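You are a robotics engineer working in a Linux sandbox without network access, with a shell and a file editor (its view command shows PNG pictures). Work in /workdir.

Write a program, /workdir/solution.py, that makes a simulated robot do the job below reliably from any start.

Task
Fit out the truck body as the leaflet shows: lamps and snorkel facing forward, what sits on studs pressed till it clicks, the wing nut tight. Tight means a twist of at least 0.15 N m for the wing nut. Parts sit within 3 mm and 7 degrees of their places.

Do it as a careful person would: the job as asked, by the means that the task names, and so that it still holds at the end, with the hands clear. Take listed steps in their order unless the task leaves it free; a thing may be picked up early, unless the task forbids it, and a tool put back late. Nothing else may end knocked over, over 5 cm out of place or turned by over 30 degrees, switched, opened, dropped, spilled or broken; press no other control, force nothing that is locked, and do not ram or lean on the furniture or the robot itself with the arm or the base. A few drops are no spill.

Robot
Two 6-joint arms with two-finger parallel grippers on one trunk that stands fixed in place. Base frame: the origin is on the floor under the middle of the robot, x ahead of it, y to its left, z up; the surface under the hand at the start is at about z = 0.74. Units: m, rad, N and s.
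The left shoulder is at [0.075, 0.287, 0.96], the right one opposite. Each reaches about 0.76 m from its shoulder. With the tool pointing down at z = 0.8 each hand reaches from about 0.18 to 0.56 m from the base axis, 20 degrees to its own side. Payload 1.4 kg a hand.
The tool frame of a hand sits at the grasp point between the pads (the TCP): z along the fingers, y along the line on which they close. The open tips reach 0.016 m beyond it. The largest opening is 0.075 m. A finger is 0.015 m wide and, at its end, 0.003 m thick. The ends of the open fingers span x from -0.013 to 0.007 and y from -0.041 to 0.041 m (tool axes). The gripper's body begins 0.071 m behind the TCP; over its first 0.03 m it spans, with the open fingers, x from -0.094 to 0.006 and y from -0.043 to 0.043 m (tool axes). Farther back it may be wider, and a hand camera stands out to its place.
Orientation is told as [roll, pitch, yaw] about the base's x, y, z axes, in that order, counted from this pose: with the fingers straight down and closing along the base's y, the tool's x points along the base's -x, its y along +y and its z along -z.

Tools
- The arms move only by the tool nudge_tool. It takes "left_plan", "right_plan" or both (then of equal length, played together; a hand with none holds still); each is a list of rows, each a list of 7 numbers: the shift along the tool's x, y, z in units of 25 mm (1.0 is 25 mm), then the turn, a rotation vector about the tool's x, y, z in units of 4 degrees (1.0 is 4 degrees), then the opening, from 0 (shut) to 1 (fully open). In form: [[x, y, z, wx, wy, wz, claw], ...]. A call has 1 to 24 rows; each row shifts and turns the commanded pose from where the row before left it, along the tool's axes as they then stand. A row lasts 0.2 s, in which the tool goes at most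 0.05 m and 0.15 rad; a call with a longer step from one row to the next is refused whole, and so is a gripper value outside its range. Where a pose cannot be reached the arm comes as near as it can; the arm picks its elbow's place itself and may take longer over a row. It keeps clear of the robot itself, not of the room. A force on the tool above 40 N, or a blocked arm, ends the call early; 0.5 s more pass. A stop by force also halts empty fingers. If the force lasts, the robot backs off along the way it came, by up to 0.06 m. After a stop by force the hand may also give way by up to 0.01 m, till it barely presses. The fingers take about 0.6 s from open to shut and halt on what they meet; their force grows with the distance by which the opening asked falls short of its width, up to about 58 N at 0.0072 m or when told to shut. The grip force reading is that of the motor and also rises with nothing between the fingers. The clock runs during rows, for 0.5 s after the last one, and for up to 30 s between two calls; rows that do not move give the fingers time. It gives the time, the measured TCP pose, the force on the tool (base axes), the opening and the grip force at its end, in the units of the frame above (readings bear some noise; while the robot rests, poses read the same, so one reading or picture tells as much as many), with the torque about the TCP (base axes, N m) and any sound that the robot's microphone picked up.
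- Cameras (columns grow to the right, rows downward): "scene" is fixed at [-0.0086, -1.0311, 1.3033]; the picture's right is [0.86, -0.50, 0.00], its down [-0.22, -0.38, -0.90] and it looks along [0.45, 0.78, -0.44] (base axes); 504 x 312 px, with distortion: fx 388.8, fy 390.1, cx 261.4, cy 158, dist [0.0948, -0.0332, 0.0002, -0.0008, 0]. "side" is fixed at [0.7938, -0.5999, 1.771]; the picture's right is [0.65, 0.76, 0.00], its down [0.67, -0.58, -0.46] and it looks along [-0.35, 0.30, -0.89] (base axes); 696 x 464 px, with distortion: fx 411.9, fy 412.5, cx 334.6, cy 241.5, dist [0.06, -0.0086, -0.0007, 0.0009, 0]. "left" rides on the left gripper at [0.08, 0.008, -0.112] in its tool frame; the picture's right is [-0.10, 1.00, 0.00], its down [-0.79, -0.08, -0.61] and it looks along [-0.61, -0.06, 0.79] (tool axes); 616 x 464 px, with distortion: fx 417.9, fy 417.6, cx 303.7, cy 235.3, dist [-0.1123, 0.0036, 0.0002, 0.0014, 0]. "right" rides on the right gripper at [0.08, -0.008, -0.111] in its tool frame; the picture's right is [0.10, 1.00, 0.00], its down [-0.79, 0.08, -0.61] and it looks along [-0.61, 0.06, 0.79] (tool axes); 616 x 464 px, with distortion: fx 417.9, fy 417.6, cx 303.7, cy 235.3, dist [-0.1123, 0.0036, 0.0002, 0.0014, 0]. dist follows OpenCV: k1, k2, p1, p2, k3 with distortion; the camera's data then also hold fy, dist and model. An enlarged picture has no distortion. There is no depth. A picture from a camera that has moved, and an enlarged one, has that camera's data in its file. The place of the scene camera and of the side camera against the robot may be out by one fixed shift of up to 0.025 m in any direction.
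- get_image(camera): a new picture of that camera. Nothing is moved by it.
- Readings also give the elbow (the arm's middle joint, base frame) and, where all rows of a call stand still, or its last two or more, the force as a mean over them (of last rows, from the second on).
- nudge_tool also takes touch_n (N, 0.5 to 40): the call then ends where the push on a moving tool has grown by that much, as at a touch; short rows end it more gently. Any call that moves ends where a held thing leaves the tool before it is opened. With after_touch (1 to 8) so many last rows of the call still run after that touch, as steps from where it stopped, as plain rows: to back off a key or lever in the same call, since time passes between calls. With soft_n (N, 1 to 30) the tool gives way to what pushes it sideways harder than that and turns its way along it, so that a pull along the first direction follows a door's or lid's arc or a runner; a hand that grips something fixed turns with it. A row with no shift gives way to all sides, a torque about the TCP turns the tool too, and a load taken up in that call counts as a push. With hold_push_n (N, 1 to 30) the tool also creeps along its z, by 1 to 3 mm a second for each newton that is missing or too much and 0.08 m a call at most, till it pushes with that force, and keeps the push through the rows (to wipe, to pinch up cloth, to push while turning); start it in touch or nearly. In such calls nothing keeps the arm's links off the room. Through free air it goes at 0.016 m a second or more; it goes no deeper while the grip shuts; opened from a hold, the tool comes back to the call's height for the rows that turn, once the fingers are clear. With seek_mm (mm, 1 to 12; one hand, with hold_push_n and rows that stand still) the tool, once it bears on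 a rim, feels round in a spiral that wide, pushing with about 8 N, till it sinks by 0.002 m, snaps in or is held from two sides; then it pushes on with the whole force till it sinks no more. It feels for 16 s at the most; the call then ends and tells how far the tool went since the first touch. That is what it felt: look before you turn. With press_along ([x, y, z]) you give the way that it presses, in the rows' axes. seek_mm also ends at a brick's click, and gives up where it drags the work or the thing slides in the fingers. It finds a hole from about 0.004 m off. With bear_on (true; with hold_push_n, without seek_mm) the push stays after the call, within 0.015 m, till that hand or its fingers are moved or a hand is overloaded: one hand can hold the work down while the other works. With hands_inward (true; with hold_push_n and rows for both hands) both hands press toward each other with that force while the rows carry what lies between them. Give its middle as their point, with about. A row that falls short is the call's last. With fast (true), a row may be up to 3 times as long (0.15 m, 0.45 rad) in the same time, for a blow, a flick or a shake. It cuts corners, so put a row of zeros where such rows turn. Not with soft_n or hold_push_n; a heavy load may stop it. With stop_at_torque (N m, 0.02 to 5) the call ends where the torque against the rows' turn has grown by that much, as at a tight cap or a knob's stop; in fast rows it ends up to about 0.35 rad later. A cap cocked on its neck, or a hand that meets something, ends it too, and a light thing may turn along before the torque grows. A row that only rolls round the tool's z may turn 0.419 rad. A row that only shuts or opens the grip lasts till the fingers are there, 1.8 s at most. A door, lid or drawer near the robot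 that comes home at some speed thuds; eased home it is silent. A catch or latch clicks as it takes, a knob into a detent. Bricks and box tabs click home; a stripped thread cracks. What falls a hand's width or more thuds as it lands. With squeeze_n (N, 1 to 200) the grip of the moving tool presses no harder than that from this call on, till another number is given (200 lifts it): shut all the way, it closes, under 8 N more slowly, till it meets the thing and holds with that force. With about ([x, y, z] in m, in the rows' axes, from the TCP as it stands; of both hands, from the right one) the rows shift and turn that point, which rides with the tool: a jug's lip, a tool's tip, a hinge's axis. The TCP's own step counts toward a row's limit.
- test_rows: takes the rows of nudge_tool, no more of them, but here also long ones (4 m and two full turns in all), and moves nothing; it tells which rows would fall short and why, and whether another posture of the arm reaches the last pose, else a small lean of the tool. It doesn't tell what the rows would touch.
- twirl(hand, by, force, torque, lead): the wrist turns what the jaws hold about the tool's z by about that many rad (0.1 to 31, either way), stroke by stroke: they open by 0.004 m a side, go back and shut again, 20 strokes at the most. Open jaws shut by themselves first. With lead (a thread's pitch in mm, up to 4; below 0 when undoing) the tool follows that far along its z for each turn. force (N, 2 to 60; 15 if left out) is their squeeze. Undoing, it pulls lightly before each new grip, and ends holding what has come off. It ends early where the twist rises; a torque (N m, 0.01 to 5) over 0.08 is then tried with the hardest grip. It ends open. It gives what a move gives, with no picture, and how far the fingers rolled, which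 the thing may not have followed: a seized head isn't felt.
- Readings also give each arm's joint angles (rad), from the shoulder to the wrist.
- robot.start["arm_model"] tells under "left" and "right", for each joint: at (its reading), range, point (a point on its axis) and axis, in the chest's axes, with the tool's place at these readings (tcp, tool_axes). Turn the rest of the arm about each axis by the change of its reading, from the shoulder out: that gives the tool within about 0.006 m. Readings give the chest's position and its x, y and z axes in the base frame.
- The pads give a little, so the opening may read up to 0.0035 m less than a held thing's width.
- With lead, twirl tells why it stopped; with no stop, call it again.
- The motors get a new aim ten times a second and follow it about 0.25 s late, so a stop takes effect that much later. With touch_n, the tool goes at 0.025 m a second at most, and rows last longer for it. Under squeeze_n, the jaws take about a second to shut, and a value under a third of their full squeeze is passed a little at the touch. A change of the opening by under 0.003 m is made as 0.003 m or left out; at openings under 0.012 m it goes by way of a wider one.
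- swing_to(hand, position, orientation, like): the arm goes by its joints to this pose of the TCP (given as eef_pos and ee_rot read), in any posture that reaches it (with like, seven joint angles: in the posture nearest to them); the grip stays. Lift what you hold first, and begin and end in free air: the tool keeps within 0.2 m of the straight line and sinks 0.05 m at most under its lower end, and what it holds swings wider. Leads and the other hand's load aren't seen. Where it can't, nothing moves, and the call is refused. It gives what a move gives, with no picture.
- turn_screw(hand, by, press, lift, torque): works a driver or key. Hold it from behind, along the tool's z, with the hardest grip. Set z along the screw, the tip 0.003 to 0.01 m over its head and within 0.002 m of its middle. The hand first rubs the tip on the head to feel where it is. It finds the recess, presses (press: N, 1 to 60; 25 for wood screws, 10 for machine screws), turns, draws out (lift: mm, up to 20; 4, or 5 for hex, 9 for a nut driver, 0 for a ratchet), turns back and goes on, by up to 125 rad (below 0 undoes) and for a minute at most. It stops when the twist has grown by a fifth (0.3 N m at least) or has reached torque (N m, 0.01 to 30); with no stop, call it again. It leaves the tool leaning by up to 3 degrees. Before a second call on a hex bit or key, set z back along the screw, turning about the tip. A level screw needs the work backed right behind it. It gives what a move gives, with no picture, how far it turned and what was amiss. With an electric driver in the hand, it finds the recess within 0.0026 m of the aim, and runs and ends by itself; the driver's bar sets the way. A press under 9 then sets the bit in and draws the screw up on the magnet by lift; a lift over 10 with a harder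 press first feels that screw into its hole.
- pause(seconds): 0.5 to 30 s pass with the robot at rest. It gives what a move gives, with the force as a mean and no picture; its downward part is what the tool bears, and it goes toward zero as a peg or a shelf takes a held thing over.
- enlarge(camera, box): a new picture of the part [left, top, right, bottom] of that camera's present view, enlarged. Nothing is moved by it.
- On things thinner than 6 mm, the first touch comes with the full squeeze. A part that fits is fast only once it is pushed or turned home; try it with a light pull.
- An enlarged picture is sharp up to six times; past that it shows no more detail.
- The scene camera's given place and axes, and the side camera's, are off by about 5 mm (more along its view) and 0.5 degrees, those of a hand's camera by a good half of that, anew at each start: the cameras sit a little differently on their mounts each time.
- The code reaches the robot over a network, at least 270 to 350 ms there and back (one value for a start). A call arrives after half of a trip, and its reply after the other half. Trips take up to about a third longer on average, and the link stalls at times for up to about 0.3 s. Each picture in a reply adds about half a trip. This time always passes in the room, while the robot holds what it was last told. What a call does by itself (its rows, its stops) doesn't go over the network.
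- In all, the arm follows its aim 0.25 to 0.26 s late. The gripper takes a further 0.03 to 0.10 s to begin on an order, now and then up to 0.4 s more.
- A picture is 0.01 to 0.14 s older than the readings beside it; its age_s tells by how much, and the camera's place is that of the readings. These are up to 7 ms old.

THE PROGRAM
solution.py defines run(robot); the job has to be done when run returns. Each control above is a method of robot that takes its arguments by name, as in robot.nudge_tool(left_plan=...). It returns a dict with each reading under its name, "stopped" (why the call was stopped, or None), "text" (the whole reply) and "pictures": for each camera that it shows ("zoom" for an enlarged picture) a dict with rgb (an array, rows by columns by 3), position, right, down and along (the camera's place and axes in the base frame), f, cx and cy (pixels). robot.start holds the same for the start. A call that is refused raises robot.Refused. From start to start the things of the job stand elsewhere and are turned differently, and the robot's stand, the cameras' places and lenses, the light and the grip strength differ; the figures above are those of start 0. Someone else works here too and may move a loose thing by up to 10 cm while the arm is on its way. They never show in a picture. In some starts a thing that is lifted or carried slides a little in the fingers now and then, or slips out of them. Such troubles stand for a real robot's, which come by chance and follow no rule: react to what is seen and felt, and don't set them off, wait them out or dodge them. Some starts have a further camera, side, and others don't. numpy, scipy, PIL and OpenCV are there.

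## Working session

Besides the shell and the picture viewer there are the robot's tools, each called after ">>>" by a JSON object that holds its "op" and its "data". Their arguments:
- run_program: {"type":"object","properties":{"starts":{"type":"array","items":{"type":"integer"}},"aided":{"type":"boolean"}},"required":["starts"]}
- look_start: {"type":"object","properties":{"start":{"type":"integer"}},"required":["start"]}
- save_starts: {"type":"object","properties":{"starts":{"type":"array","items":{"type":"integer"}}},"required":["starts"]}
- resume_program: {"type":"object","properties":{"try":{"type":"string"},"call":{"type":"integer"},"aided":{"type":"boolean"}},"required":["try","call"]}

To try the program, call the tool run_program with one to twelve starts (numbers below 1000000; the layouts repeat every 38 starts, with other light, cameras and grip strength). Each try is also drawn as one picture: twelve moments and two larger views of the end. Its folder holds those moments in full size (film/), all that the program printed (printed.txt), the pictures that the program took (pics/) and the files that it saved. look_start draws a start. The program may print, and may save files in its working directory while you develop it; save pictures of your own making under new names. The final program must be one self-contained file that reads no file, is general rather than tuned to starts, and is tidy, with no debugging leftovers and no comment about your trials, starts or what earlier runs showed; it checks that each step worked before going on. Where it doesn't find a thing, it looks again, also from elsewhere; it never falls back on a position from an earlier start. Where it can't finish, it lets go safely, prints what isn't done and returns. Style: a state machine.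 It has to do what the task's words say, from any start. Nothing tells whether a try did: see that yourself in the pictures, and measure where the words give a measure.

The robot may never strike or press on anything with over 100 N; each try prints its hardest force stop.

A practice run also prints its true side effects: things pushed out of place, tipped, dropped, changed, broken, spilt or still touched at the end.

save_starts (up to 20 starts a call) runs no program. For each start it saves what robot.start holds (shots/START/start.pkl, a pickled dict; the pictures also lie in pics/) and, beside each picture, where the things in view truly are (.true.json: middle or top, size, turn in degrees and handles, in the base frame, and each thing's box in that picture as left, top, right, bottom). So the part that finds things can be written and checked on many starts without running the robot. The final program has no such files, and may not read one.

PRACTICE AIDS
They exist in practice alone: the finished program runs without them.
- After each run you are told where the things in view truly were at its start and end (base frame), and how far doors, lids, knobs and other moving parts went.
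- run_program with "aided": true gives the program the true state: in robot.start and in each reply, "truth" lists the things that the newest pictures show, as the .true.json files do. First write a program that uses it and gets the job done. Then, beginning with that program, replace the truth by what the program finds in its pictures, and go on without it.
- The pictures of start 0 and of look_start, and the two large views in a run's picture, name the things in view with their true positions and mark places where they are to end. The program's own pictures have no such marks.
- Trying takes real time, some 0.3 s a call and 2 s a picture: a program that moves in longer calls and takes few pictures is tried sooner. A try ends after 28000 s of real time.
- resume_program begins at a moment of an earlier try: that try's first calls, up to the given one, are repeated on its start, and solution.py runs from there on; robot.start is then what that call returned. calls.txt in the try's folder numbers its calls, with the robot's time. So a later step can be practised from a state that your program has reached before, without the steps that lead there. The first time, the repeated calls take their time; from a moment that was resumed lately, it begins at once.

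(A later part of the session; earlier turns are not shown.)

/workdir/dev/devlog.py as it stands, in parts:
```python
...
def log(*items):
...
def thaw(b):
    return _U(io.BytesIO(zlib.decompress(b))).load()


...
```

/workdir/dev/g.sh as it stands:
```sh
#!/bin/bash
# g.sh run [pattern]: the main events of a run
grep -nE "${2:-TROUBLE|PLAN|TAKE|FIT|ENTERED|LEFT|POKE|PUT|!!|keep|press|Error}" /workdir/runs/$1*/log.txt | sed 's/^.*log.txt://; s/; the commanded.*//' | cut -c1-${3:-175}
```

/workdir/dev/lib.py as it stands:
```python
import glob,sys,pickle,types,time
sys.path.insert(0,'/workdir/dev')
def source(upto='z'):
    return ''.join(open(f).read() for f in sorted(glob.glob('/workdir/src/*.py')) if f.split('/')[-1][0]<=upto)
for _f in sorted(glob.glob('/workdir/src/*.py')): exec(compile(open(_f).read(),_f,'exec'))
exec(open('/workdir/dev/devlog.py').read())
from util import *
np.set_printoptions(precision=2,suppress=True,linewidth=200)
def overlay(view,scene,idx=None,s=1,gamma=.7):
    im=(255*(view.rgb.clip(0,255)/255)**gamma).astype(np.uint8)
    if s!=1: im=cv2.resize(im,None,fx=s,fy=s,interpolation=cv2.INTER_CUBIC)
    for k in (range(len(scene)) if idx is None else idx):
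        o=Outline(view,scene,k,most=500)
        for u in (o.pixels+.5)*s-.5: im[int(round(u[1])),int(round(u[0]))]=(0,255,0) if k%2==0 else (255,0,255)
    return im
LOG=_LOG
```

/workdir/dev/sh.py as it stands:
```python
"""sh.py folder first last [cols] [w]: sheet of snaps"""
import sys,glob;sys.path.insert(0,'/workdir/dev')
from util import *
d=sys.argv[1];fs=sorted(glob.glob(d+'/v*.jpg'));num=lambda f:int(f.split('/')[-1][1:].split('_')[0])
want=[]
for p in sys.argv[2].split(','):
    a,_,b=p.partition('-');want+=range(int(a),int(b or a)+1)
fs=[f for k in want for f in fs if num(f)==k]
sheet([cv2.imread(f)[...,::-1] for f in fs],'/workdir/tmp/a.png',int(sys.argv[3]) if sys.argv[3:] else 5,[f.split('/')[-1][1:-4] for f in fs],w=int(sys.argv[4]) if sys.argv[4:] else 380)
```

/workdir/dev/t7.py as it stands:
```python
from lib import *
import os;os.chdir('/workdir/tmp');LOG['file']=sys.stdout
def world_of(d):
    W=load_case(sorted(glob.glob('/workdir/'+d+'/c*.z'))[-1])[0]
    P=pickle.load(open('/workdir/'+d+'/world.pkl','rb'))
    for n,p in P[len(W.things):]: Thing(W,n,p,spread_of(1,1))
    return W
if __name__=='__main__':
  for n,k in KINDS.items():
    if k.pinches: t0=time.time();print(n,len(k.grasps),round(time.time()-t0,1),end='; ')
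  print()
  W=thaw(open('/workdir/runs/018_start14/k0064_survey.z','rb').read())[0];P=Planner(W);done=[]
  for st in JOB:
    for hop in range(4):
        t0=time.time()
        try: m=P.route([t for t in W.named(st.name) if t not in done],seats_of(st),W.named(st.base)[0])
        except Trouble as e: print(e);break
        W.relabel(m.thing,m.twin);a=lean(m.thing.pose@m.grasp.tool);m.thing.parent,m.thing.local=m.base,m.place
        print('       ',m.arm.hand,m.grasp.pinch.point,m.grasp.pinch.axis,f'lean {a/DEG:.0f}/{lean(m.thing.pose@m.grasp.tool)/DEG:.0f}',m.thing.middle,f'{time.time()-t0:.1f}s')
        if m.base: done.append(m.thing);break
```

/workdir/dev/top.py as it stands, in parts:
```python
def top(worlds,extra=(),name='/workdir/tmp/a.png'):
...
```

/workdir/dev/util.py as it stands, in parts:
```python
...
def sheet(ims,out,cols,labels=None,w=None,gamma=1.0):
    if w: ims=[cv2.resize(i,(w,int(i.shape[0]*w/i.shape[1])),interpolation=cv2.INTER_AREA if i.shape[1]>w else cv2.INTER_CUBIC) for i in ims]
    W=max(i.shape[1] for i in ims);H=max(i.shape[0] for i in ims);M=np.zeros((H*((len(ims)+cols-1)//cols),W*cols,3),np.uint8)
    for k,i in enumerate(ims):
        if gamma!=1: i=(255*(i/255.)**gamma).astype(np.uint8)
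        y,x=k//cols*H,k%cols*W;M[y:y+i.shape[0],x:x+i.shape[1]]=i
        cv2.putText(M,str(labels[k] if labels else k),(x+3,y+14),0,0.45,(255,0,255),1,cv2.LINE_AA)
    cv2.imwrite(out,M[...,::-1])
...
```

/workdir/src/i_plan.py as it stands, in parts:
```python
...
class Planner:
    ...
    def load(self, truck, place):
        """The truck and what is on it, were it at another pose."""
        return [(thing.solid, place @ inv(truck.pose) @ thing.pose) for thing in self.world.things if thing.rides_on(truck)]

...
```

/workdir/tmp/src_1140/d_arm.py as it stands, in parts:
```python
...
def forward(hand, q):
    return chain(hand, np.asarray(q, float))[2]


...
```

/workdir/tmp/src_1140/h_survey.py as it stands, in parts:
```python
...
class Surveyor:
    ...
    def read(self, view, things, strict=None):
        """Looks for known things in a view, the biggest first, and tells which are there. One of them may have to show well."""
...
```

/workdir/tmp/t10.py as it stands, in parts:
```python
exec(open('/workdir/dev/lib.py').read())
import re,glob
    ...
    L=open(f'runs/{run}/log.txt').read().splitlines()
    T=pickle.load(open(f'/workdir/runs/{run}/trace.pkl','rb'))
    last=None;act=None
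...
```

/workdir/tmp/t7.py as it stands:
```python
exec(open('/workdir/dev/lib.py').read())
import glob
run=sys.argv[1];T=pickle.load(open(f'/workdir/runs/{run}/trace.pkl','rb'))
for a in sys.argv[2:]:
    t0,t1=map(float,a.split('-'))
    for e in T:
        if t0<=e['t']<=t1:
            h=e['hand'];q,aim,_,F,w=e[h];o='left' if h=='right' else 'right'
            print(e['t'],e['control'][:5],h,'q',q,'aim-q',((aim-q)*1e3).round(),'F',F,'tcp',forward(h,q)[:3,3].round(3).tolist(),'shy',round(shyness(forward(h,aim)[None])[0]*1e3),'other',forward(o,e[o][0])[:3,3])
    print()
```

```bash
cd /workdir; rm -f tmp/a.png; python dev/sh.py runs/055_start60 518,520,523-528 4 440; python tmp/t7.py 055_start60 3420-3445
```

```text
3421.6 nudge left q [-0.3   0.45  1.74  0.87  1.57 -1.78] aim-q [-2.  1. -8.  2. -2. -1.] F [0.95 0.18 0.17] tcp [0.429, 0.142, 0.868] shy 40 other [ 0.24 -0.52  1.09]
3424.1 nudge left q [-0.3   0.44  1.7   0.96  1.57 -1.78] aim-q [  0. -31. -39.  19.   1.  -1.] F [ -0.9  -0.1 -10.1] tcp [0.42, 0.144, 0.878] shy 40 other [ 0.24 -0.52  1.09]
3427.2 nudge left q [-0.3   0.44  1.62  1.06  1.58 -1.78] aim-q [  5.  -3. -54.  31.  -7.  -1.] F [ -7.1   0.  -10.1] tcp [0.421, 0.142, 0.896] shy 40 other [ 0.24 -0.52  1.09]
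3428.4 swing left q [-0.3   0.46  1.62  1.05  1.57 -1.79] aim-q [  0. -13. -10.  10.   8.   0.] F [-0.3 -0.1 -6. ] tcp [0.421, 0.142, 0.89] shy 40 other [ 0.24 -0.52  1.09]
3430.5 nudge left q [-0.3   0.46  1.6   1.08  1.57 -1.79] aim-q [  5. -18. -28.  12.  -6.  -0.] F [-2.3 -0.6 -7.1] tcp [0.423, 0.141, 0.897] shy 40 other [ 0.24 -0.52  1.09]
3435.5 swing left q [-0.3   0.47  1.6   1.07  1.57 -1.78] aim-q [  1.  -7. -11.   9.   6.  -1.] F [ 0.8  0.  -6.5] tcp [0.423, 0.141, 0.893] shy 40 other [ 0.24 -0.52  1.09]
3440.1 nudge left q [ 0.25  0.51  1.65  1.1   1.18 -0.37] aim-q [-232.  127.   62. -372.  353.  934.] F [-1.4 -0.2  0.4] tcp [0.354, 0.425, 0.878] shy 40 other [ 0.24 -0.52  1.09]
3444.8 swing left q [ 0.25  0.51  1.65  1.1   1.2  -0.38] aim-q [ -0.   1.  -8.   9. -22.  13.] F [-2.3 -1.3  0.2] tcp [0.357, 0.421, 0.876] shy 40 other [ 0.24 -0.52  1.09]
```

View /workdir/tmp/a.png

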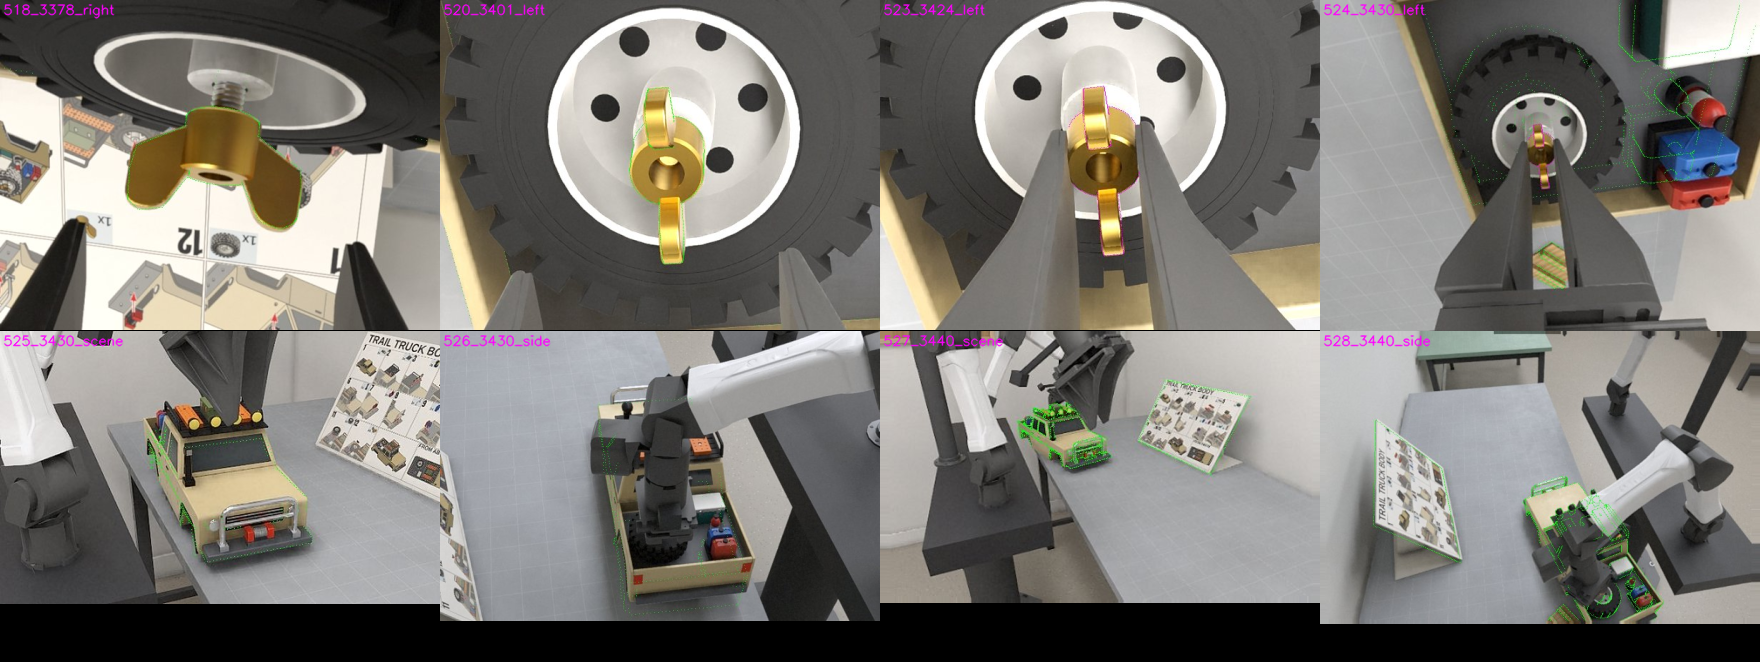

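```bash
cd /workdir; for r in 44 48 53 55 58 42 56 60; do grep -E "TAKE| FIT |adrift|does not get|cannot reach|no free way" runs/055_start$r/log.txt | grep -B2 -E "does not get|cannot reach|no free way" | grep -v "^--" | cut -c1-125 | sed "s/^/$r /"; done; cat > tmp/t11.py <<'E'
exec(open('/workdir/dev/lib.py').read())
import re,glob
rows=[]
for f in sorted(glob.glob('runs/05[45]_*/log.txt')):
    L=open(f).read().splitlines();T=pickle.load(open(f.replace('log.txt','trace.pkl'),'rb'))
    for l in L:
        if ' TAKE ' in l: take=' '.join(l.split()[2:4])
        if '  in hand' in l:
            t=float(l.split()[0]);e=min(T,key=lambda e:abs(e['t']-t));h=e['hand'];q,aim,_,F,w=e[h]
            rows.append((F[2],(forward(h,aim)-forward(h,q))[2,3]*1e3,f[5:16],take,t))
rows.sort(key=lambda r:-r[1])
for r in rows[:8]:print(r)
print(len(rows),np.percentile([r[0] for r in rows],[0,1,5,50]))
E
python tmp/t11.py
```

```text
44 1627.2 TAKE snorkel left (0, 0, 22) [1 0 0] lean 47.78 q [-1.18 1.36 0.66 0.40 1.12 -0.52]
44 1662.5   adrift [-3.02 -2.30 57.67 -25.97 -2.85 3.15]
44 1669.0 TROUBLE fetch the left arm does not get where it should
48 1310.5 FIT rack right lean 14.67 q [0.62 0.12 1.91 0.94 1.34 -0.92]
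48 1378.5 TAKE lamp right (2.5, 0, 18.6) [0 0.97 0.26] lean 45.04 q [0.02 1.22 0.87 0.80 2.31 1.24]
48 1412.9 TROUBLE fetch the right arm does not get where it should
48 2507.6 FIT winch right lean 45.23 q [-0.57 0.94 1.56 1.13 0.94 0.85]
48 2573.1 TAKE bull bar right (0, 0, 40.5) [0 0 1] lean 16.17 q [-0.83 1.08 1.04 0.82 1.36 -0.42]
48 2598.7 TROUBLE fetch the right arm does not get where it should
48 3504.7 FIT nut left lean 0.14 q [-0.52 0.73 1.30 1.08 1.63 -1.58]
48 4037.3 TAKE truck left (-125, -92.4, 80) [0 1 0] lean 22.48 q [-0.85 0.37 1.99 0.45 1.88 0.67]
48 4069.2 TROUBLE tow the left arm does not get where it should
53  568.9 TAKE nut left (-3, 0, 13) [-0.16 0.99 0] lean 24.55 q [0.64 0.59 2.18 0.71 1.70 -0.73]
53  600.6 TAKE nut left (-3, 0, 13) [-0.16 0.99 0] lean 31.42 q [0.68 0.70 2.09 0.80 1.75 -0.68]
53  626.7 TROUBLE fetch the left arm does not get where it should
53 2870.4 TAKE tyre left (0, 0, 28) [0 1 0] lean 0.21 q [0.65 0.96 1.19 0.93 1.55 -1.65]
53 2882.6   adrift [-1.50 -23.36 -19.08 3.70 -1.52 -3.37]
53 2906.0 TROUBLE fetch the left arm does not get where it should
55 2130.1 FIT snorkel left lean 0.54 q [-0.58 0.40 1.75 0.99 1.61 0.98]
55 2285.0 TAKE snorkel left (0, 0, 22) [0.00 1 0] lean 0.59 q [-0.56 0.43 1.79 0.93 1.63 1.00]
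55 2285.0 TROUBLE fetch no free way for the left arm
55 2745.0   adrift [1.71 30.25 10.92 -23.72 11.38 -0.22]
55 2790.2 TAKE snorkel left (0, 0, 22) [0.00 1 0] lean 16.65 q [-0.97 1.27 0.72 1.14 1.34 1.65]
55 2849.5 TROUBLE fetch the left arm does not get where it should
55 2893.8 FIT snorkel right lean 22.92 q [0.92 0.73 1.15 0.97 1.34 -0.57]
55 3069.8 TAKE snorkel left (0, 0, 22) [0.00 1 0] lean 5.97 q [-0.65 0.44 1.77 0.90 1.72 0.90]
55 3069.8 TROUBLE fetch no free way for the left arm
58 3309.2 TAKE cooler left (0, 0, 28) [0 1 0] lean 7.33 q [-0.19 1.18 0.83 1.10 1.68 -1.72]
58 3337.2 FIT cooler left lean 6.10 q [-0.64 0.91 1.08 1.19 1.47 1.02]
58 3554.4 TROUBLE recover the left arm cannot reach that far
58 3846.6 TAKE tyre right (0, 0, 28) [0 1 0] lean 14.84 q [0.49 0.65 1.78 0.46 1.56 -0.04]
58 3884.4 FIT tyre right lean 15.07 q [0.94 0.77 1.30 0.81 1.56 0.01]
58 3912.6 TROUBLE fit the right arm does not get where it should
42  626.5 TAKE lamp left (2.5, 0, 18.6) [0 1 0] lean 30.02 q [-0.79 0.73 1.71 0.22 1.20 -0.77]
42  683.7 TAKE truck right (-105, -92.4, 80) [0 1 0] lean 7.55 q [0.57 1.10 0.76 1.25 1.46 -1.01]
42  683.7 TROUBLE tow the right arm cannot reach there
(np.float64(-10.1), np.float64(21.662629422761313), '055_start60', 'nut left', 3424.1)
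(np.float64(-1.9), np.float64(18.3231754044767), '055_start48', 'tyre left', 3316.6)
(np.float64(-2.0), np.float64(17.427338076725807), '054_start3/', 'rack right', 1688.5)
(np.float64(-0.4), np.float64(17.149514762511696), '054_start30', 'bull bar', 2219.6)
(np.float64(-0.7), np.float64(17.05620003908681), '054_start30', 'winch right', 1991.0)
(np.float64(-2.2), np.float64(15.897631532586054), '055_start58', 'tyre left', 3813.7)
(np.float64(-1.7), np.float64(15.453651348192764), '054_start30', 'winch right', 1945.6)
(np.float64(-1.9), np.float64(15.228729687050802), '054_start30', 'winch right', 2041.4)
488 [-10.1   -2.81  -2.1   -1.  ]
```

```bash
cd /workdir; f(){ awk -v a=$2 -v b=$3 '$1+0>=a && $1+0<=b' runs/055_start$1/log.txt | grep -E "trim|settled|adrift|!!" | cut -c1-120 | tail -4; python tmp/t7.py 055_start$1 $2-$3 | cut -c1-150 | tail -3; }; f 48 1400 1413; f 48 2590 2599; f 48 4060 4070; f 53 615 627; f 53 2895 2907; f 55 2840 2850; f 58 3900 3913
```

```text
1409.5     trim 10.15 [0 -8 -12 -8 0 -22] [2 -22 6 -30 -0 -25]
1411.2     trim 3.81 [-9 0 0 0 -32 -43] [-6 -0 15 -4 -30 -39]
1412.9     trim 5.40 [7 0 0 0 43 70] [5 0 15 -5 38 68]
1412.9   settled 5 6.82
1411.2 nudge right q [0.04 1.15 0.97 0.77 2.3  1.23] aim-q [ -1.   4. -26.   9.   0.  -4.] F [-0.7 -0.6 -0.3] tcp [0.607, -0.358, 0.769] shy 40 other 
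1412.9 nudge right q [0.04 1.15 0.98 0.76 2.34 1.3 ] aim-q [  5.   4. -25.  10.   7.   1.] F [ 0.1 -0.7 -0.6] tcp [0.606, -0.361, 0.768] shy 40 other 

2595.2     trim 1.93 [0 0 0 0 13 16] [1 1 -7 2 10 16]
2596.9     trim 2.55 [0 1 3 4 0 -18] [-1 8 -2 14 0 -17]
2598.7     trim 3.41 [0 -3 -3 -4 0 6] [1 0 -32 -1 -0 4]
2598.7   settled 5 10.10
2596.9 nudge right q [-0.83  1.09  1.03  0.83  1.38 -0.41] aim-q [  4. -15.  13. -13.  -4.   2.] F [-0.8  0.6 -1.1] tcp [0.41, -0.658, 0.763] shy 40 o
2598.7 nudge right q [-0.83  1.09  1.    0.83  1.37 -0.41] aim-q [  2. -12.  38.  -7.  -3.   5.] F [1.1 0.5 0.3] tcp [0.417, -0.665, 0.771] shy 40 oth

4065.8     trim 7.88 [-6 22 -3 -28 -4 0] [-0 2 -3 5 1 1]
4067.5     trim 7.80 [-6 21 -3 -28 -4 0] [0 3 -8 15 -0 0]
4069.2     trim 8.85 [-6 23 -2 -33 -4 0] [-0 0 0 -0 -0 0]
4069.2   settled 5 8.80
4067.5 nudge left q [-0.84  0.35  1.98  0.49  1.89  0.68] aim-q [ -9.  26.   3. -52.  -5.  -2.] F [-2.5  6.7  7.4] tcp [0.288, 0.006, 0.842] shy 40 ot
4069.2 nudge left q [-0.84  0.35  1.98  0.49  1.89  0.68] aim-q [-10.  32.  -4. -45.  -6.  -1.] F [-3.2  9.   7.5] tcp [0.288, 0.006, 0.842] shy 40 ot

 623.3     trim 9.19 [0 23 0 -26 -18 12] [-1 6 -5 9 0 0]
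 624.9     trim 9.39 [0 0 23 -53 -20 4] [2 -5 6 -6 -6 1]
 626.7     trim 8.72 [0 22 0 -30 -12 10] [-1 11 -10 13 -0 -0]
 626.7   settled 5 8.82
624.9 nudge left q [ 0.71  0.66  2.13  0.8   1.78 -0.68] aim-q [ -3.   6.  24. -52. -21.   7.] F [3.  1.  7.8] tcp [0.245, 0.379, 0.766] shy 5 other [
626.7 nudge left q [ 0.71  0.68  2.12  0.81  1.78 -0.68] aim-q [ -0.  11.  20. -50. -20.  15.] F [2.5 1.1 8.6] tcp [0.245, 0.378, 0.766] shy 5 other [

2902.1     trim 9.00 [0 18 -0 -30 -2 0] [-0 0 0 -0 0 -0]
2903.8     trim 8.94 [0 17 -0 -30 -3 0] [0 0 -0 -0 -0 0]
2906.0     trim 8.79 [0 17 -0 -29 -2 0] [-1 4 -7 10 0 4]
2906.0   settled 5 9.24
2903.8 nudge left q [ 0.65  0.94  1.2   0.94  1.56 -1.65] aim-q [ -1.  20.   0. -42.  -4.   2.] F [-2.  -0.2  4. ] tcp [0.474, 0.564, 0.792] shy 40 ot
2906.0 nudge left q [ 0.65  0.95  1.2   0.95  1.56 -1.65] aim-q [  1.  19.   7. -54.  -5.  -2.] F [-3.8 -2.9  3.8] tcp [0.473, 0.563, 0.792] shy 40 ot

2846.2     trim 1.40 [-1 0 0 0 -5 9] [-1 -0 21 -2 -1 5]
2847.8     trim 8.04 [9 -10 -12 -2 26 12] [6 -27 -2 -11 26 9]
2849.5     trim 7.37 [25 0 0 9 68 24] [26 0 14 15 68 17]
2849.5   settled 5 6.74
2847.8 nudge left q [-0.98  1.24  0.74  1.12  1.33  1.64] aim-q [  2.  25. -22.  16.  -2.   3.] F [ 1.7 -3.3  1.8] tcp [0.426, -0.092, 0.778] shy 40 o
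2849.5 nudge left q [-0.95  1.24  0.76  1.13  1.39  1.66] aim-q [ -2.  10. -27.   2.  -3.   7.] F [ 3.1 -6.2 -0.2] tcp [0.424, -0.084, 0.769] shy 40 o

3909.4     trim 9.97 [0 6 -18 -19 8 -2] [1 1 -1 1 0 -0]
3911.0     trim 9.96 [0 6 -18 -19 9 -1] [0 4 -7 7 0 -0]
3912.6     trim 10.21 [-4 0 -9 -28 2 0] [-2 -0 -1 0 -0 0]
3912.6   settled 5 10.07
3911.0 nudge right q [0.95 0.74 1.16 1.02 1.57 0.02] aim-q [  4.   9. -37. -24.  13.   1.] F [2.6 3.5 3.5] tcp [0.327, 0.073, 0.889] shy 40 other [0.2
3912.6 nudge right q [0.95 0.74 1.16 1.02 1.57 0.02] aim-q [  3.   7. -34. -29.   8.   2.] F [0.4 1.7 2. ] tcp [0.327, 0.073, 0.889] shy 40 other [0.2
```

```bash
cd /workdir; dev/g.sh 055_start42 "TROUBLE|PLAN|TAKE|FIT|PUT|BERTH|keep" 140 | awk -F: '$1>1270 && $1<1700' | cut -d: -f2-; ls runs/055_start42/j* | tr '\n' ' ' | sed 's/runs.055_start42.//g'; cat dev/top.py | head -30
```

```text
1259.2 FIT lamp right lean 47.45 q [-0.22 0.43 1.89 1.33 0.87 1.27]
1303.5 == keep 629 5  wall 1062 cpu 229 span [-0.06 -0.87 0.49 0.39]
1303.5 PLAN board direct 1.79 best 1.79 further 0.00 take 0.51 final 0.82 1
1303.5 TAKE board right (0, 0, 5) [0 1 0] lean 0.05 q [-0.50 0.95 1.34 0.91 1.59 -1.58]
1337.7 FIT board right lean 0.03 q [0.30 0.54 1.39 1.26 1.58 1.86]
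1386.5 == keep 672 6  wall 1112 cpu 235 span [-0.06 -0.87 0.49 0.39]
1386.5 PLAN board direct inf best inf further 0.00 take 0.51 final 0.49 584
1386.5 TROUBLE choose no way to move the board was found
1386.5 == keep 672 6  wall 1113 cpu 236 span [-0.06 -0.87 0.49 0.39]
1386.5 BERTH [0.39 -0.15] [0.38 -0.04] ['cooler', 'nut']
1386.5 PLAN cooler direct inf best 3.91 further 3.74 take 0.07 final 0.35 211
1386.5 TAKE cooler left (0, 0, 28) [1 0 0] lean 0.21 q [-0.35 0.80 1.51 0.74 1.57 -0.83]
1413.9 PUT cooler [0.52 0.38 0.74] lean 0.50
1437.0 == keep 696 6  wall 1145 cpu 242 span [-0.06 -0.87 0.49 0.39]
1437.0 PLAN nut direct inf best 4.04 further 2.19 take 0.09 final 0.09 211
1437.0 TAKE nut left (0, 0, 13) [0 1 0] lean 22.22 q [-0.50 0.32 2.42 -0.04 1.77 0.48]
1462.7 TROUBLE fetch the fingers missed the nut
1467.7 == keep 712 6  wall 1160 cpu 245 span [-0.06 -0.87 0.49 0.39]
1467.7 BERTH [0.39 -0.15] [0.39 -0.15] []
1467.7 PLAN board direct inf best inf further 0.00 take 0.51 final 0.49 586
1467.7 TROUBLE choose no way to move the board was found
1467.7 == keep 712 6  wall 1164 cpu 248 span [-0.06 -0.87 0.49 0.39]
1467.7 BERTH [0.39 -0.15] [0.39 -0.15] []
1467.7 PLAN board direct inf best inf further 0.00 take 0.51 final 0.49 597
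1467.7 TROUBLE choose no way to move the board was found
1467.7 == keep 712 6  wall 1171 cpu 252 span [-0.06 -0.87 0.49 0.39]
1467.7 BERTH [0.39 -0.15] [0.39 -0.15] []
1467.7 PLAN board direct inf best inf further 0.00 take 0.51 final 0.49 594
1467.7 TROUBLE choose no way to move the board was found
1467.7 == keep 712 6  wall 1179 cpu 257 span [-0.06 -0.87 0.49 0.39]
1467.7 BERTH [0.39 -0.15] [0.38 0.12] ['pallet', 'board', 'water can', 'nut']
1467.7 PLAN pallet direct inf best 2.03 further 1.80 take 0.05 final 0.11 61
1467.7 TAKE pallet left (16, 0, 9) [1 0 0] lean 7.47 q [-0.04 0.66 1.80 0.60 1.43 -1.64]
1508.8 PUT pallet [0.56 0.27 0.74] lean 7.24
1526.4 == keep 736 6  wall 1205 cpu 261 span [-0.06 -0.87 0.49 0.39]
1526.4 PLAN board direct inf best 4.23 further 2.71 take 0.51 final 0.19 211
1526.4 TAKE board left (0, 0, 5) [0 1 0] lean 0.01 q [-0.04 0.49 2.16 0.40 1.56 1.51]
1556.5 PUT board [0.42 0.44 0.74] lean 0.38
1578.7 == keep 761 6  wall 1231 cpu 264 span [-0.06 -0.87 0.49 0.41]
1578.7 PLAN water can direct inf best 2.26 further 1.88 take 0.03 final 0.03 61
1578.7 TAKE water can left (0, 0, 33) [1 0 0] lean 0.24 q [-0.30 0.40 2.18 0.47 1.57 0.61]
1602.4 PUT water can [0.52 0.45 0.74] lean 0.83
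1625.6 == keep 785 6  wall 1254 cpu 266 span [-0.06 -0.87 0.49 0.41]
1625.6 PLAN nut direct inf best 7.84 further 4.40 take 0.18 final 0.05 211
1625.6 TAKE nut left (0, 0, 13) [0 1 0] lean 37.75 q [-0.42 0.27 2.66 -0.40 2.00 0.61]
1656.6 TROUBLE fetch the fingers missed the nut
1661.6 == keep 804 6  wall 1272 cpu 269 span [-0.06 -0.87 0.49 0.41]
1661.6 BERTH [0.39 -0.15] [0.39 -0.15] []
1661.6 PLAN board direct inf best inf further 0.00 take 0.48 final 0.49 601
1661.6 TROUBLE choose no way to move the board was found
1661.6 == keep 804 6  wall 1277 cpu 273 span [-0.06 -0.87 0.49 0.41]
1661.6 BERTH [0.39 -0.15] [0.39 -0.15] []
1661.6 PLAN board direct inf best inf further 0.00 take 0.48 final 0.49 601
1661.6 TROUBLE choose no way to move the board was found
1661.6 == keep 804 6  wall 1280 cpu 276 span [-0.06 -0.87 0.49 0.41]
1661.6 BERTH [0.39 -0.15] [0.39 -0.15] []
1661.6 PLAN board direct inf best inf further 0.00 take 0.48 final 0.49 601
1661.6 TROUBLE choose no way to move the board was found
1661.6 == keep 804 6  wall 1284 cpu 279 span [-0.06 -0.87 0.49 0.41]
1661.6 BERTH [0.39 -0.15] [0.39 -0.15] []
1661.6 PLAN board direct inf best inf further 0.00 take 0.48 final 0.49 599
1661.6 TROUBLE choose no way to move the board was found
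1661.6 == keep 804 6  wall 1287 cpu 282 span [-0.06 -0.87 0.49 0.41]
1661.6 BERTH [0.39 -0.15] [0.39 -0.15] []
1661.6 PLAN case direct 0.55 best 0.55 further 0.00 take 0.22 final 0.17 1
1661.6 TAKE case right (0, 0, 21) [1 0 0] lean 14.81 q [-0.70 1.14 0.93 0.86 1.56 -0.10]
1710.5 FIT case right lean 14.53 q [0.45 0.35 1.61 1.00 1.69 0.42]
j0130_0.z j0156_0.z j0183_0.z j0208_0.z j0236_0.z j0261_0.z j0273_0.z j0296_0.z j0319_0.z j0321_0.z j0368_0.z j0394_0.z j0440_1.z j0468_2.z j0492_2.z j0531_3.z j0553_3.z j0592_4.z j0629_5.z j0672_6.z j0696_6.z j0712_6.z j0736_6.z j0761_6.z j0785_6.z j0804_6.z j0847_7.z j0874_7.z j0907_7.z j0939_7.z j0986_8.z j1013_8.z j1039_8.z j1068_9.z j1093_9.z j1126_10.z j1159_11.z j1190_12.z j1216_12.z j1246_12.z j1282_13.z j1315_14.z j1345_14.z j1378_15.z j1395_15.z def top(worlds,extra=(),name='/workdir/tmp/a.png'):
    ims=[]
    for W in worlds:
        im=np.full((380,720,3),255,np.uint8);px=lambda p:np.int32(np.c_[(0.65-p[:,1])*500,(0.88-p[:,0])*500])
        axes,lo,hi=Planner(W).table();cv2.polylines(im,[px(carry(axes,np.array([(lo[0],lo[1],0),(hi[0],lo[1],0),(hi[0],hi[1],0),(lo[0],hi[1],0)])))],True,(200,200,200))
        for s in SHOULDERS.values(): cv2.circle(im,tuple(map(int,px(s[None])[0])),290,(220,220,255))
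        for n,sol,p in [(t.name,t.solid,t.pose) for t in W.things]+[('',*STAND)]+[('',*e) for e in extra]:
            for h in sol.hulls: cv2.polylines(im,[cv2.convexHull(px(carry(p,h.corners)))],True,(90,90,90))
            cv2.putText(im,n[:5],tuple(map(int,px(carry(p,sol.middle)[None])[0])),0,.4,(0,0,255))
        ims.append(im)
    if len(ims)%2: ims.append(ims[0]*0)
    cv2.imwrite(name,np.vstack([np.hstack(ims[i:i+2]) for i in range(0,len(ims),2)]))
```

```bash
cd /workdir; cat > tmp/t12.py <<'E'
exec(open('/workdir/dev/lib.py').read());exec(open('/workdir/dev/top.py').read())
top([thaw(open(f,'rb').read())[0].world for f in sys.argv[1:]])
E
rm -f tmp/a.png; python tmp/t12.py runs/055_start42/j0672_6.z runs/055_start42/j0804_6.z; cat dev/lib.py | head -20
```

```text
import glob,sys,pickle,types,time
sys.path.insert(0,'/workdir/dev')
def source(upto='z'):
    return ''.join(open(f).read() for f in sorted(glob.glob('/workdir/src/*.py')) if f.split('/')[-1][0]<=upto)
for _f in sorted(glob.glob('/workdir/src/*.py')): exec(compile(open(_f).read(),_f,'exec'))
exec(open('/workdir/dev/devlog.py').read())
from util import *
np.set_printoptions(precision=2,suppress=True,linewidth=200)
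def overlay(view,scene,idx=None,s=1,gamma=.7):
    im=(255*(view.rgb.clip(0,255)/255)**gamma).astype(np.uint8)
    if s!=1: im=cv2.resize(im,None,fx=s,fy=s,interpolation=cv2.INTER_CUBIC)
    for k in (range(len(scene)) if idx is None else idx):
        o=Outline(view,scene,k,most=500)
        for u in (o.pixels+.5)*s-.5: im[int(round(u[1])),int(round(u[0]))]=(0,255,0) if k%2==0 else (255,0,255)
    return im
LOG=_LOG
```

View /workdir/tmp/a.png

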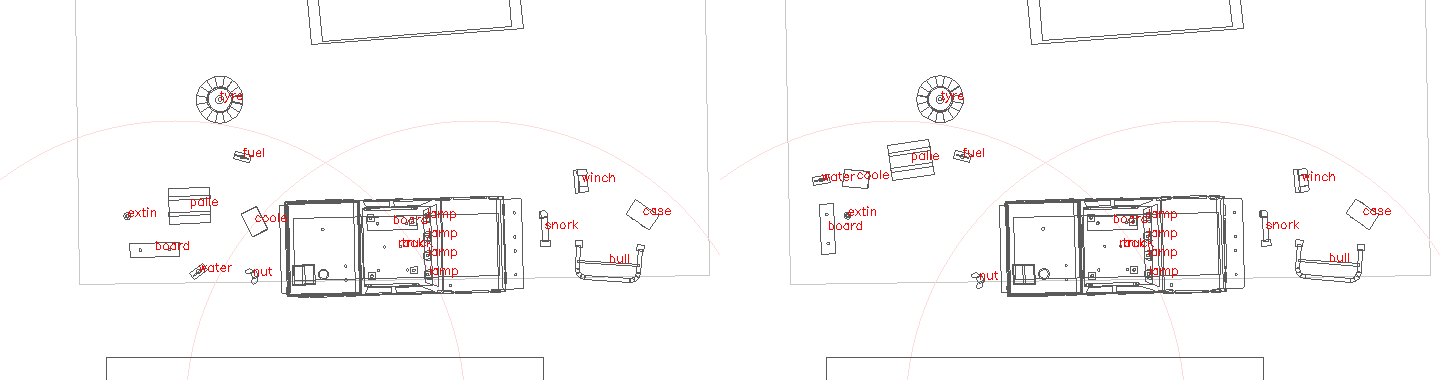

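```bash
cd /workdir; for r in 42 48 53 55; do grep -E "TAKE|shut|\->|missed the nut|see .* nut|settled" runs/055_start$r/log.txt | awk '/TAKE/{t=$0} /see /{s=$0} /->/{v=$3} /settled/{e=$4} /shut/{h=$0} /missed the nut/{print t; print "   ",substr(h,1,90),v,e}' | cut -c1-130 | sed "s/^/$r /"; done; echo; for f in runs/05[45]*/log.txt; do awk '/TAKE/{t=$0} /shut/{if(t~/TAKE nut/)print substr(t,13,62),$3}' $f; done | sed 's/q \[.*\] / /; s/q \[[^ ]* / /' | cut -c1-90 | sort | awk '{printf "%s; ", $0} END{print ""}' | cut -c1-3500
```

```text
42 1437.0 TAKE nut left (0, 0, 13) [0 1 0] lean 22.22 q [-0.50 0.32 2.42 -0.04 1.77 0.48]
42     1462.7   shut 0.00 of 31.60 44.30 [0.63 0.05 0.04 0.56 -0.60 -0.03] v285_1456_left.jpg 0.65
42 1625.6 TAKE nut left (0, 0, 13) [0 1 0] lean 37.75 q [-0.42 0.27 2.66 -0.40 2.00 0.61]
42     1656.6   shut 0.00 of 31.60 44.00 [-1.44 1.65 -1.04 0.70 1.27 -0.01] v314_1648_left.jpg 1.24
42 2817.1 TAKE nut left (0, 0, 13) [0 1 0] lean 26.88 q [-0.53 0.28 2.51 -0.16 1.81 0.46]
42     2846.0   shut 0.00 of 31.60 44.50 [-0.09 -0.24 0.21 0.25 -0.85 -1.16] v483_2840_left.jpg 0.73
48  686.2 TAKE nut left (-3, 0, 13) [0.16 0.99 0] lean 17.64 q [-0.11 1.09 1.01 0.90 1.33 -0.57]
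48      723.1   shut 20.50 of 31.60 50.90 [2.71 -0.92 4.37 0.12 0.98 1.00] v131_713_left.jpg 1.09
53  568.9 TAKE nut left (-3, 0, 13) [-0.16 0.99 0] lean 24.55 q [0.64 0.59 2.18 0.71 1.70 -0.73]
53      595.4   shut 20.20 of 31.60 51.00 [-2.59 0.02 6.48 -0.18 -0.09 0.74] v112_589_left.jpg 0.46
53 2980.3 TAKE nut left (-3, 0, 13) [-0.16 0.99 0] lean 10.25 q [0.37 0.19 2.58 0.33 1.38 -1.00]
53     3015.6   shut 20.20 of 31.60 50.50 [3.99 3.60 4.61 -1.20 0.13 1.07] v460_3009_left.jpg 0.50
53 3020.9 TAKE nut left (-3, 0, 13) [-0.16 0.99 0] lean 16.26 q [0.28 0.14 2.64 0.28 1.28 -1.09]
53     3046.8   shut 20.40 of 31.60 50.90 [3.11 5.70 4.52 -2.87 0.80 0.07] v464_3037_left.jpg 0.69
53 3163.8 TAKE nut left [-3.37 -4.94 8.35] [-0.18 0.58 0.80] lean 24.00 q [0.52 0.59 2.21 0.69 1.66 -0.25]
53     3186.7   shut 0.00 of 14.00 35.40 [2.63 1.22 -1.90 0.07 0.60 -0.49] v489_3183_left.jpg 0.81
53 3195.6 TAKE nut left [-3.58 -4.94 8.36] [-0.15 0.58 0.80] lean 24.00 q [0.53 0.58 2.21 0.69 1.66 -0.25]
53     3217.3   shut 0.00 of 14.00 39.30 [1.69 1.42 -2.68 0.53 0.56 -0.07] v493_3213_left.jpg 0.59
55 4150.4 TAKE nut right [-2.71 3.64 7.91] [-0.22 0.74 0.64] lean 40.00 q [0.89 0.59 2.12 -0.00 1.03 -0.78]
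55     4181.1   shut 0.00 of 26.00 43.50 [-4.03 -1.17 -1.95 0.32 -0.58 -0.19] v621_4178_right.jpg 0.29

nut left (-3, 0, 13) [-0.16 0.99 0] lean 10.25  0.19 2. 20.20; nut left (-3, 0, 13) [-0.16 0.99 0] lean 11.19  1.27 0. 30.40; nut left (-3, 0, 13) [-0.16 0.99 0] lean 16.26  0.14 2. 20.40; nut left (-3, 0, 13) [-0.16 0.99 0] lean 23.35  0.49 2. 30.80; nut left (-3, 0, 13) [-0.16 0.99 0] lean 24.55  0.59 2. 20.20; nut left (-3, 0, 13) [-0.16 0.99 0] lean 30.50  1.34 0 30.70; nut left (-3, 0, 13) [0.16 0.99 0] lean 17.64  1.09 1. 20.50; nut left (-3, 0, 13) [0.16 0.99 0] lean 30.53  0.75 1. 30.70; nut left (0, 0, 13) [0 1 0] lean 0.45  0.36 2.38 0.36  30.80; nut left (0, 0, 13) [0 1 0] lean 0.46  0.58 2.01 0.61 1 30.70; nut left (0, 0, 13) [0 1 0] lean 1.60  0.59 1.99 0.52 1 30.70; nut left (0, 0, 13) [0 1 0] lean 2.04  0.73 1.71 0.61 1 30.80; nut left (0, 0, 13) [0 1 0] lean 21.62  0.61 1.95 0.43 30.70; nut left (0, 0, 13) [0 1 0] lean 22.20  0.90 1.56 0.78 30.80; nut left (0, 0, 13) [0 1 0] lean 22.22  0.32 2.42 -0.0 0.00; nut left (0, 0, 13) [0 1 0] lean 22.42  0.60 1.95 0.48  30.70; nut left (0, 0, 13) [0 1 0] lean 22.78  0.19 2.66 0.11 30.70; nut left (0, 0, 13) [0 1 0] lean 26.88  0.28 2.51 -0.1 0.00; nut left (0, 0, 13) [0 1 0] lean 37.75  0.27 2.66 -0.4 0.00; nut left (0, 0, 13) [0 1 0] lean 8.25  1.14 0.97 1.00  30.70; nut left (0, 0, 6) [1 0 0] lean 0.32  0.96 1.31 0.85 1. 12.70; nut left (0, 0, 6) [1 0 0] lean 0.54  1.20 0.84 1.09 1. 12.70; nut left (0, 0, 6) [1 0 0] lean 4.92  0.40 1.80 0.79 1 12.80; nut left [-0.95 -3.60 7.31] [-0.06 0.33 0.94] lean 32.00  12.00; nut left [-3.37 -4.94 8.35] [-0.18 0.58 0.80] lean 24.00  0.00; nut left [-3.42 -0.01 14.22] [-0.03 1.00 0.04] lean 40.00  30.80; nut left [-3.58 -4.94 8.36] [-0.15 0.58 0.80] lean 24.00  0.00; nut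 left [1.04 -0.14 10.73] [-0.97 0.08 0.21] lean 12.00  13.00; nut left [4.76 -1.55 13] [0.31 0.95 0] lean 1.50  0.31  12.20; nut left [4.76 -1.55 13] [0.31 0.95 0] lean 15.23  0.61 30.40; nut left [4.76 1.55 13] [-0.31 0.95 0] lean 0.25  0.44 12.20; nut left [4.76 1.55 13] [-0.31 0.95 0] lean 6.07  0.37  29.30; nut right (-3, 0, 13) [-0.16 0.99 0] lean 14.74  0.72  30.60; nut right (0, 0, 13) [0 1 0] lean 15.78  0.74 1.69 0.57 30.70; nut right (0, 0, 13) [0 1 0] lean 45.60  0.46 2.55 -0. 30.80; nut right (0, 0, 13) [0 1 0] lean 7.99  1.17 0.92 1.13  30.80; nut right [-2.71 3.64 7.91] [-0.22 0.74 0.64] lean 40.00  0.00; grep: warning: stray \ before -
grep: warning: stray \ before -
grep: warning: stray \ before -
grep: warning: stray \ before -
```

```bash
cd /workdir; cat > tmp/sh2.py <<'E'
import sys,glob;sys.path.insert(0,'/workdir/dev')
from util import *
fs=[]
for a in sys.argv[3:]:
    r,_,vs=a.partition(':')
    for v in vs.split(','): fs+=glob.glob(f'/workdir/runs/{r}/v{int(v):03d}_*.jpg')
sheet([cv2.imread(f)[...,::-1] for f in fs],'/workdir/tmp/a.png',int(sys.argv[1]),[f.split('/')[-2][9:]+' '+f.split('/')[-1][1:-4] for f in fs],w=int(sys.argv[2]))
E
rm -f tmp/a.png; python tmp/sh2.py 4 420 055_start42:283,285,314,483 055_start48:131 055_start53:112,460,464,489,493 055_start55:617,621
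```

```text
(no output)
```

View /workdir/tmp/a.png

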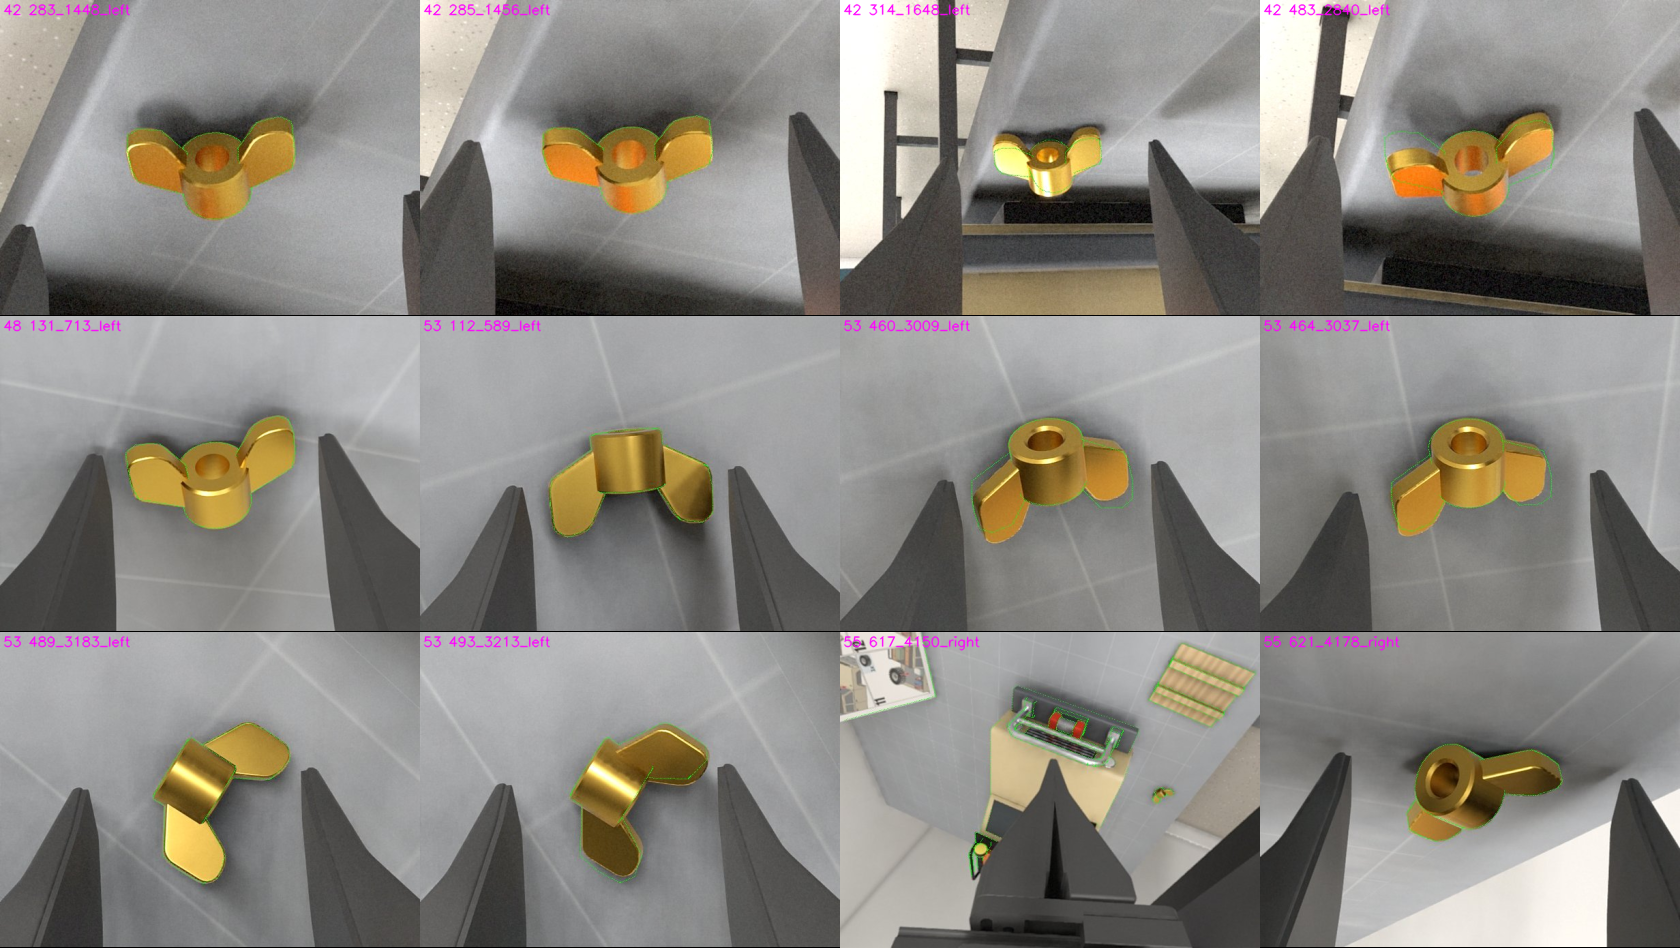

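```bash
cd /workdir; for f in runs/05[45]*/log.txt; do awk -v r=${f:14:2} '/TAKE/{t=$0} /shut/{if(t~/TAKE nut [a-z]* \(-3/)print r,$0}' $f; done | cut -c1-90; g(){ awk -v a=$2 -v b=$3 '$1+0>=a && $1+0<=b' runs/055_start$1/log.txt | grep -E "nut|grid|shut" | cut -c1-110; }; g 42 1438 1468; g 48 690 730;  g 53 570 600; python tmp/t7.py 055_start53 588-596 | cut -c1-135; grep -n -A9 "^def wing_nut" src/b_shapes.py
```

```text
48  723.1   shut 20.50 of 31.60 50.90 [2.71 -0.92 4.37 0.12 0.98 1.00]
48 3454.4   shut 30.70 of 31.60 50.90 [4.67 2.50 3.30 -0.90 -0.12 0.11]
53  595.4   shut 20.20 of 31.60 51.00 [-2.59 0.02 6.48 -0.18 -0.09 0.74]
53 3015.6   shut 20.20 of 31.60 50.50 [3.99 3.60 4.61 -1.20 0.13 1.07]
53 3046.8   shut 20.40 of 31.60 50.90 [3.11 5.70 4.52 -2.87 0.80 0.07]
53 3289.3   shut 30.80 of 31.60 51.30 [-4.14 5.50 6.45 -0.74 -1.28 -0.04]
56 3428.6   shut 30.40 of 31.60 53.90 [3.01 3.58 5.35 -0.22 1.20 0.28]
56 3485.9   shut 30.70 of 31.60 53.20 [-2.74 0.49 4.84 0.00 -2.06 -0.61]
60 3251.3   shut 30.60 of 31.60 53.90 [-2.74 -0.61 3.45 -0.25 -0.55 1.05]
1448.1    grid left 0.87 445.67 1.15
1448.1    see left nut  0.80 111.84 1.33 [-0.07 -0.32 -0.29 -0.30 -0.66 0.20]
1448.1    see left nut  0.83 111.97 0.64 [0.65 -0.12 0.69 -0.11 -0.27 -0.03]
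1452.0    see left nut wide 0.81 109.57 0.51 [-0.02 -0.45 0.47 -0.15 -0.17 -0.16]
1456.8    see left nut wide 0.81 108.62 1.47 [-0.44 -0.48 0.79 -0.24 -0.18 -0.03]
1462.7   shut 0.00 of 31.60 44.30 [0.63 0.05 0.04 0.56 -0.60 -0.03]
1462.7 TROUBLE fetch the fingers missed the nut
1467.7 BERTH [0.39 -0.15] [0.38 0.12] ['pallet', 'board', 'water can', 'nut']
 700.1    grid left 0.79 1153.84 4.19
 700.1    see left nut  0.85 114.44 1.39 [-0.27 0.03 0.48 -0.72 -0.10 0.73]
 700.1    see left nut wide 0.84 109.25 1.24 [-0.13 -0.04 0.25 -0.45 0.56 0.65]
 704.3    see left nut wide 0.84 109.83 2.23 [-0.56 0.90 0.38 -0.33 0.72 0.62]
 713.1    see left nut wide 0.83 108.89 0.94 [0.23 -0.53 0.06 -0.37 0.73 0.43]
 723.1   shut 20.50 of 31.60 50.90 [2.71 -0.92 4.37 0.12 0.98 1.00]
 723.1 TROUBLE fetch the fingers missed the nut
 580.0    grid left 0.73 1020.04 4.14
 580.0    see left nut  0.82 119.21 0.73 [0.81 -0.04 -0.18 0.03 0.00 0.46]
 580.0    see left nut wide 0.81 115.99 1.96 [-0.71 -0.16 0.05 0.15 -2.09 0.65]
 584.0    see left nut wide 0.84 112.60 0.85 [-1.59 0.13 0.20 -0.20 0.88 0.07]
 589.1    see left nut wide 0.83 114.67 0.55 [-0.70 0.16 -0.11 -0.21 0.72 0.50]
 595.4   shut 20.20 of 31.60 51.00 [-2.59 0.02 6.48 -0.18 -0.09 0.74]
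 595.4 TROUBLE fetch the fingers missed the nut
589.1 nudge left q [ 0.63  0.59  2.19  0.71  1.7  -0.75] aim-q [-2. -7.  3.  5. -3.  0.] F [ 0.2 -0.9  1.1] tcp [0.252, 0.378, 0.762] s
591.4 nudge left q [ 0.63  0.59  2.19  0.71  1.69 -0.73] aim-q [-0. -6.  2.  5.  3. -3.] F [-0.6  0.3  1.2] tcp [0.251, 0.378, 0.761] s
593.8 nudge left q [ 0.63  0.62  2.19  0.69  1.69 -0.73] aim-q [ -2.   7.   1. -16. -12.  -3.] F [-1.  -1.3  4.1] tcp [0.249, 0.378, 0.
595.4 nudge left q [ 0.63  0.62  2.18  0.69  1.69 -0.73] aim-q [ -3.   7.   1. -13. -12.  -4.] F [-1.23 -1.39  3.42] tcp [0.25, 0.379, 

182:def wing_nut():
183-    wing = [(5, 1.7), (15.2, 7.8), (15.9, 12.1), (15.6, 17.1), (13.4, 18.7), (9.1, 17.7), (5, 10.9)]
184-    thick = 1.8
185-    return [(lathe([(6.5, 0), (6.9, 0.3), (6.8, 10.4), (6.5, 10.6)]), 'brass', 'outline')] + \
186-           [(prism([(side * u, v) for u, v in wing], 0, (-thick, thick)), 'brass', 'outline') for side in SIDES]
187-
188-
189-def leaflet():
190-    return [(prism([(0, 0), (2, 0), (151, 259), (149, 260)], 1, (-212, 212)), 'white', 'outline'),
191-            (prism([(6, 0), (180, 0), (130, 215)], 1, (-190, 190)), 'white', 'none')]
```

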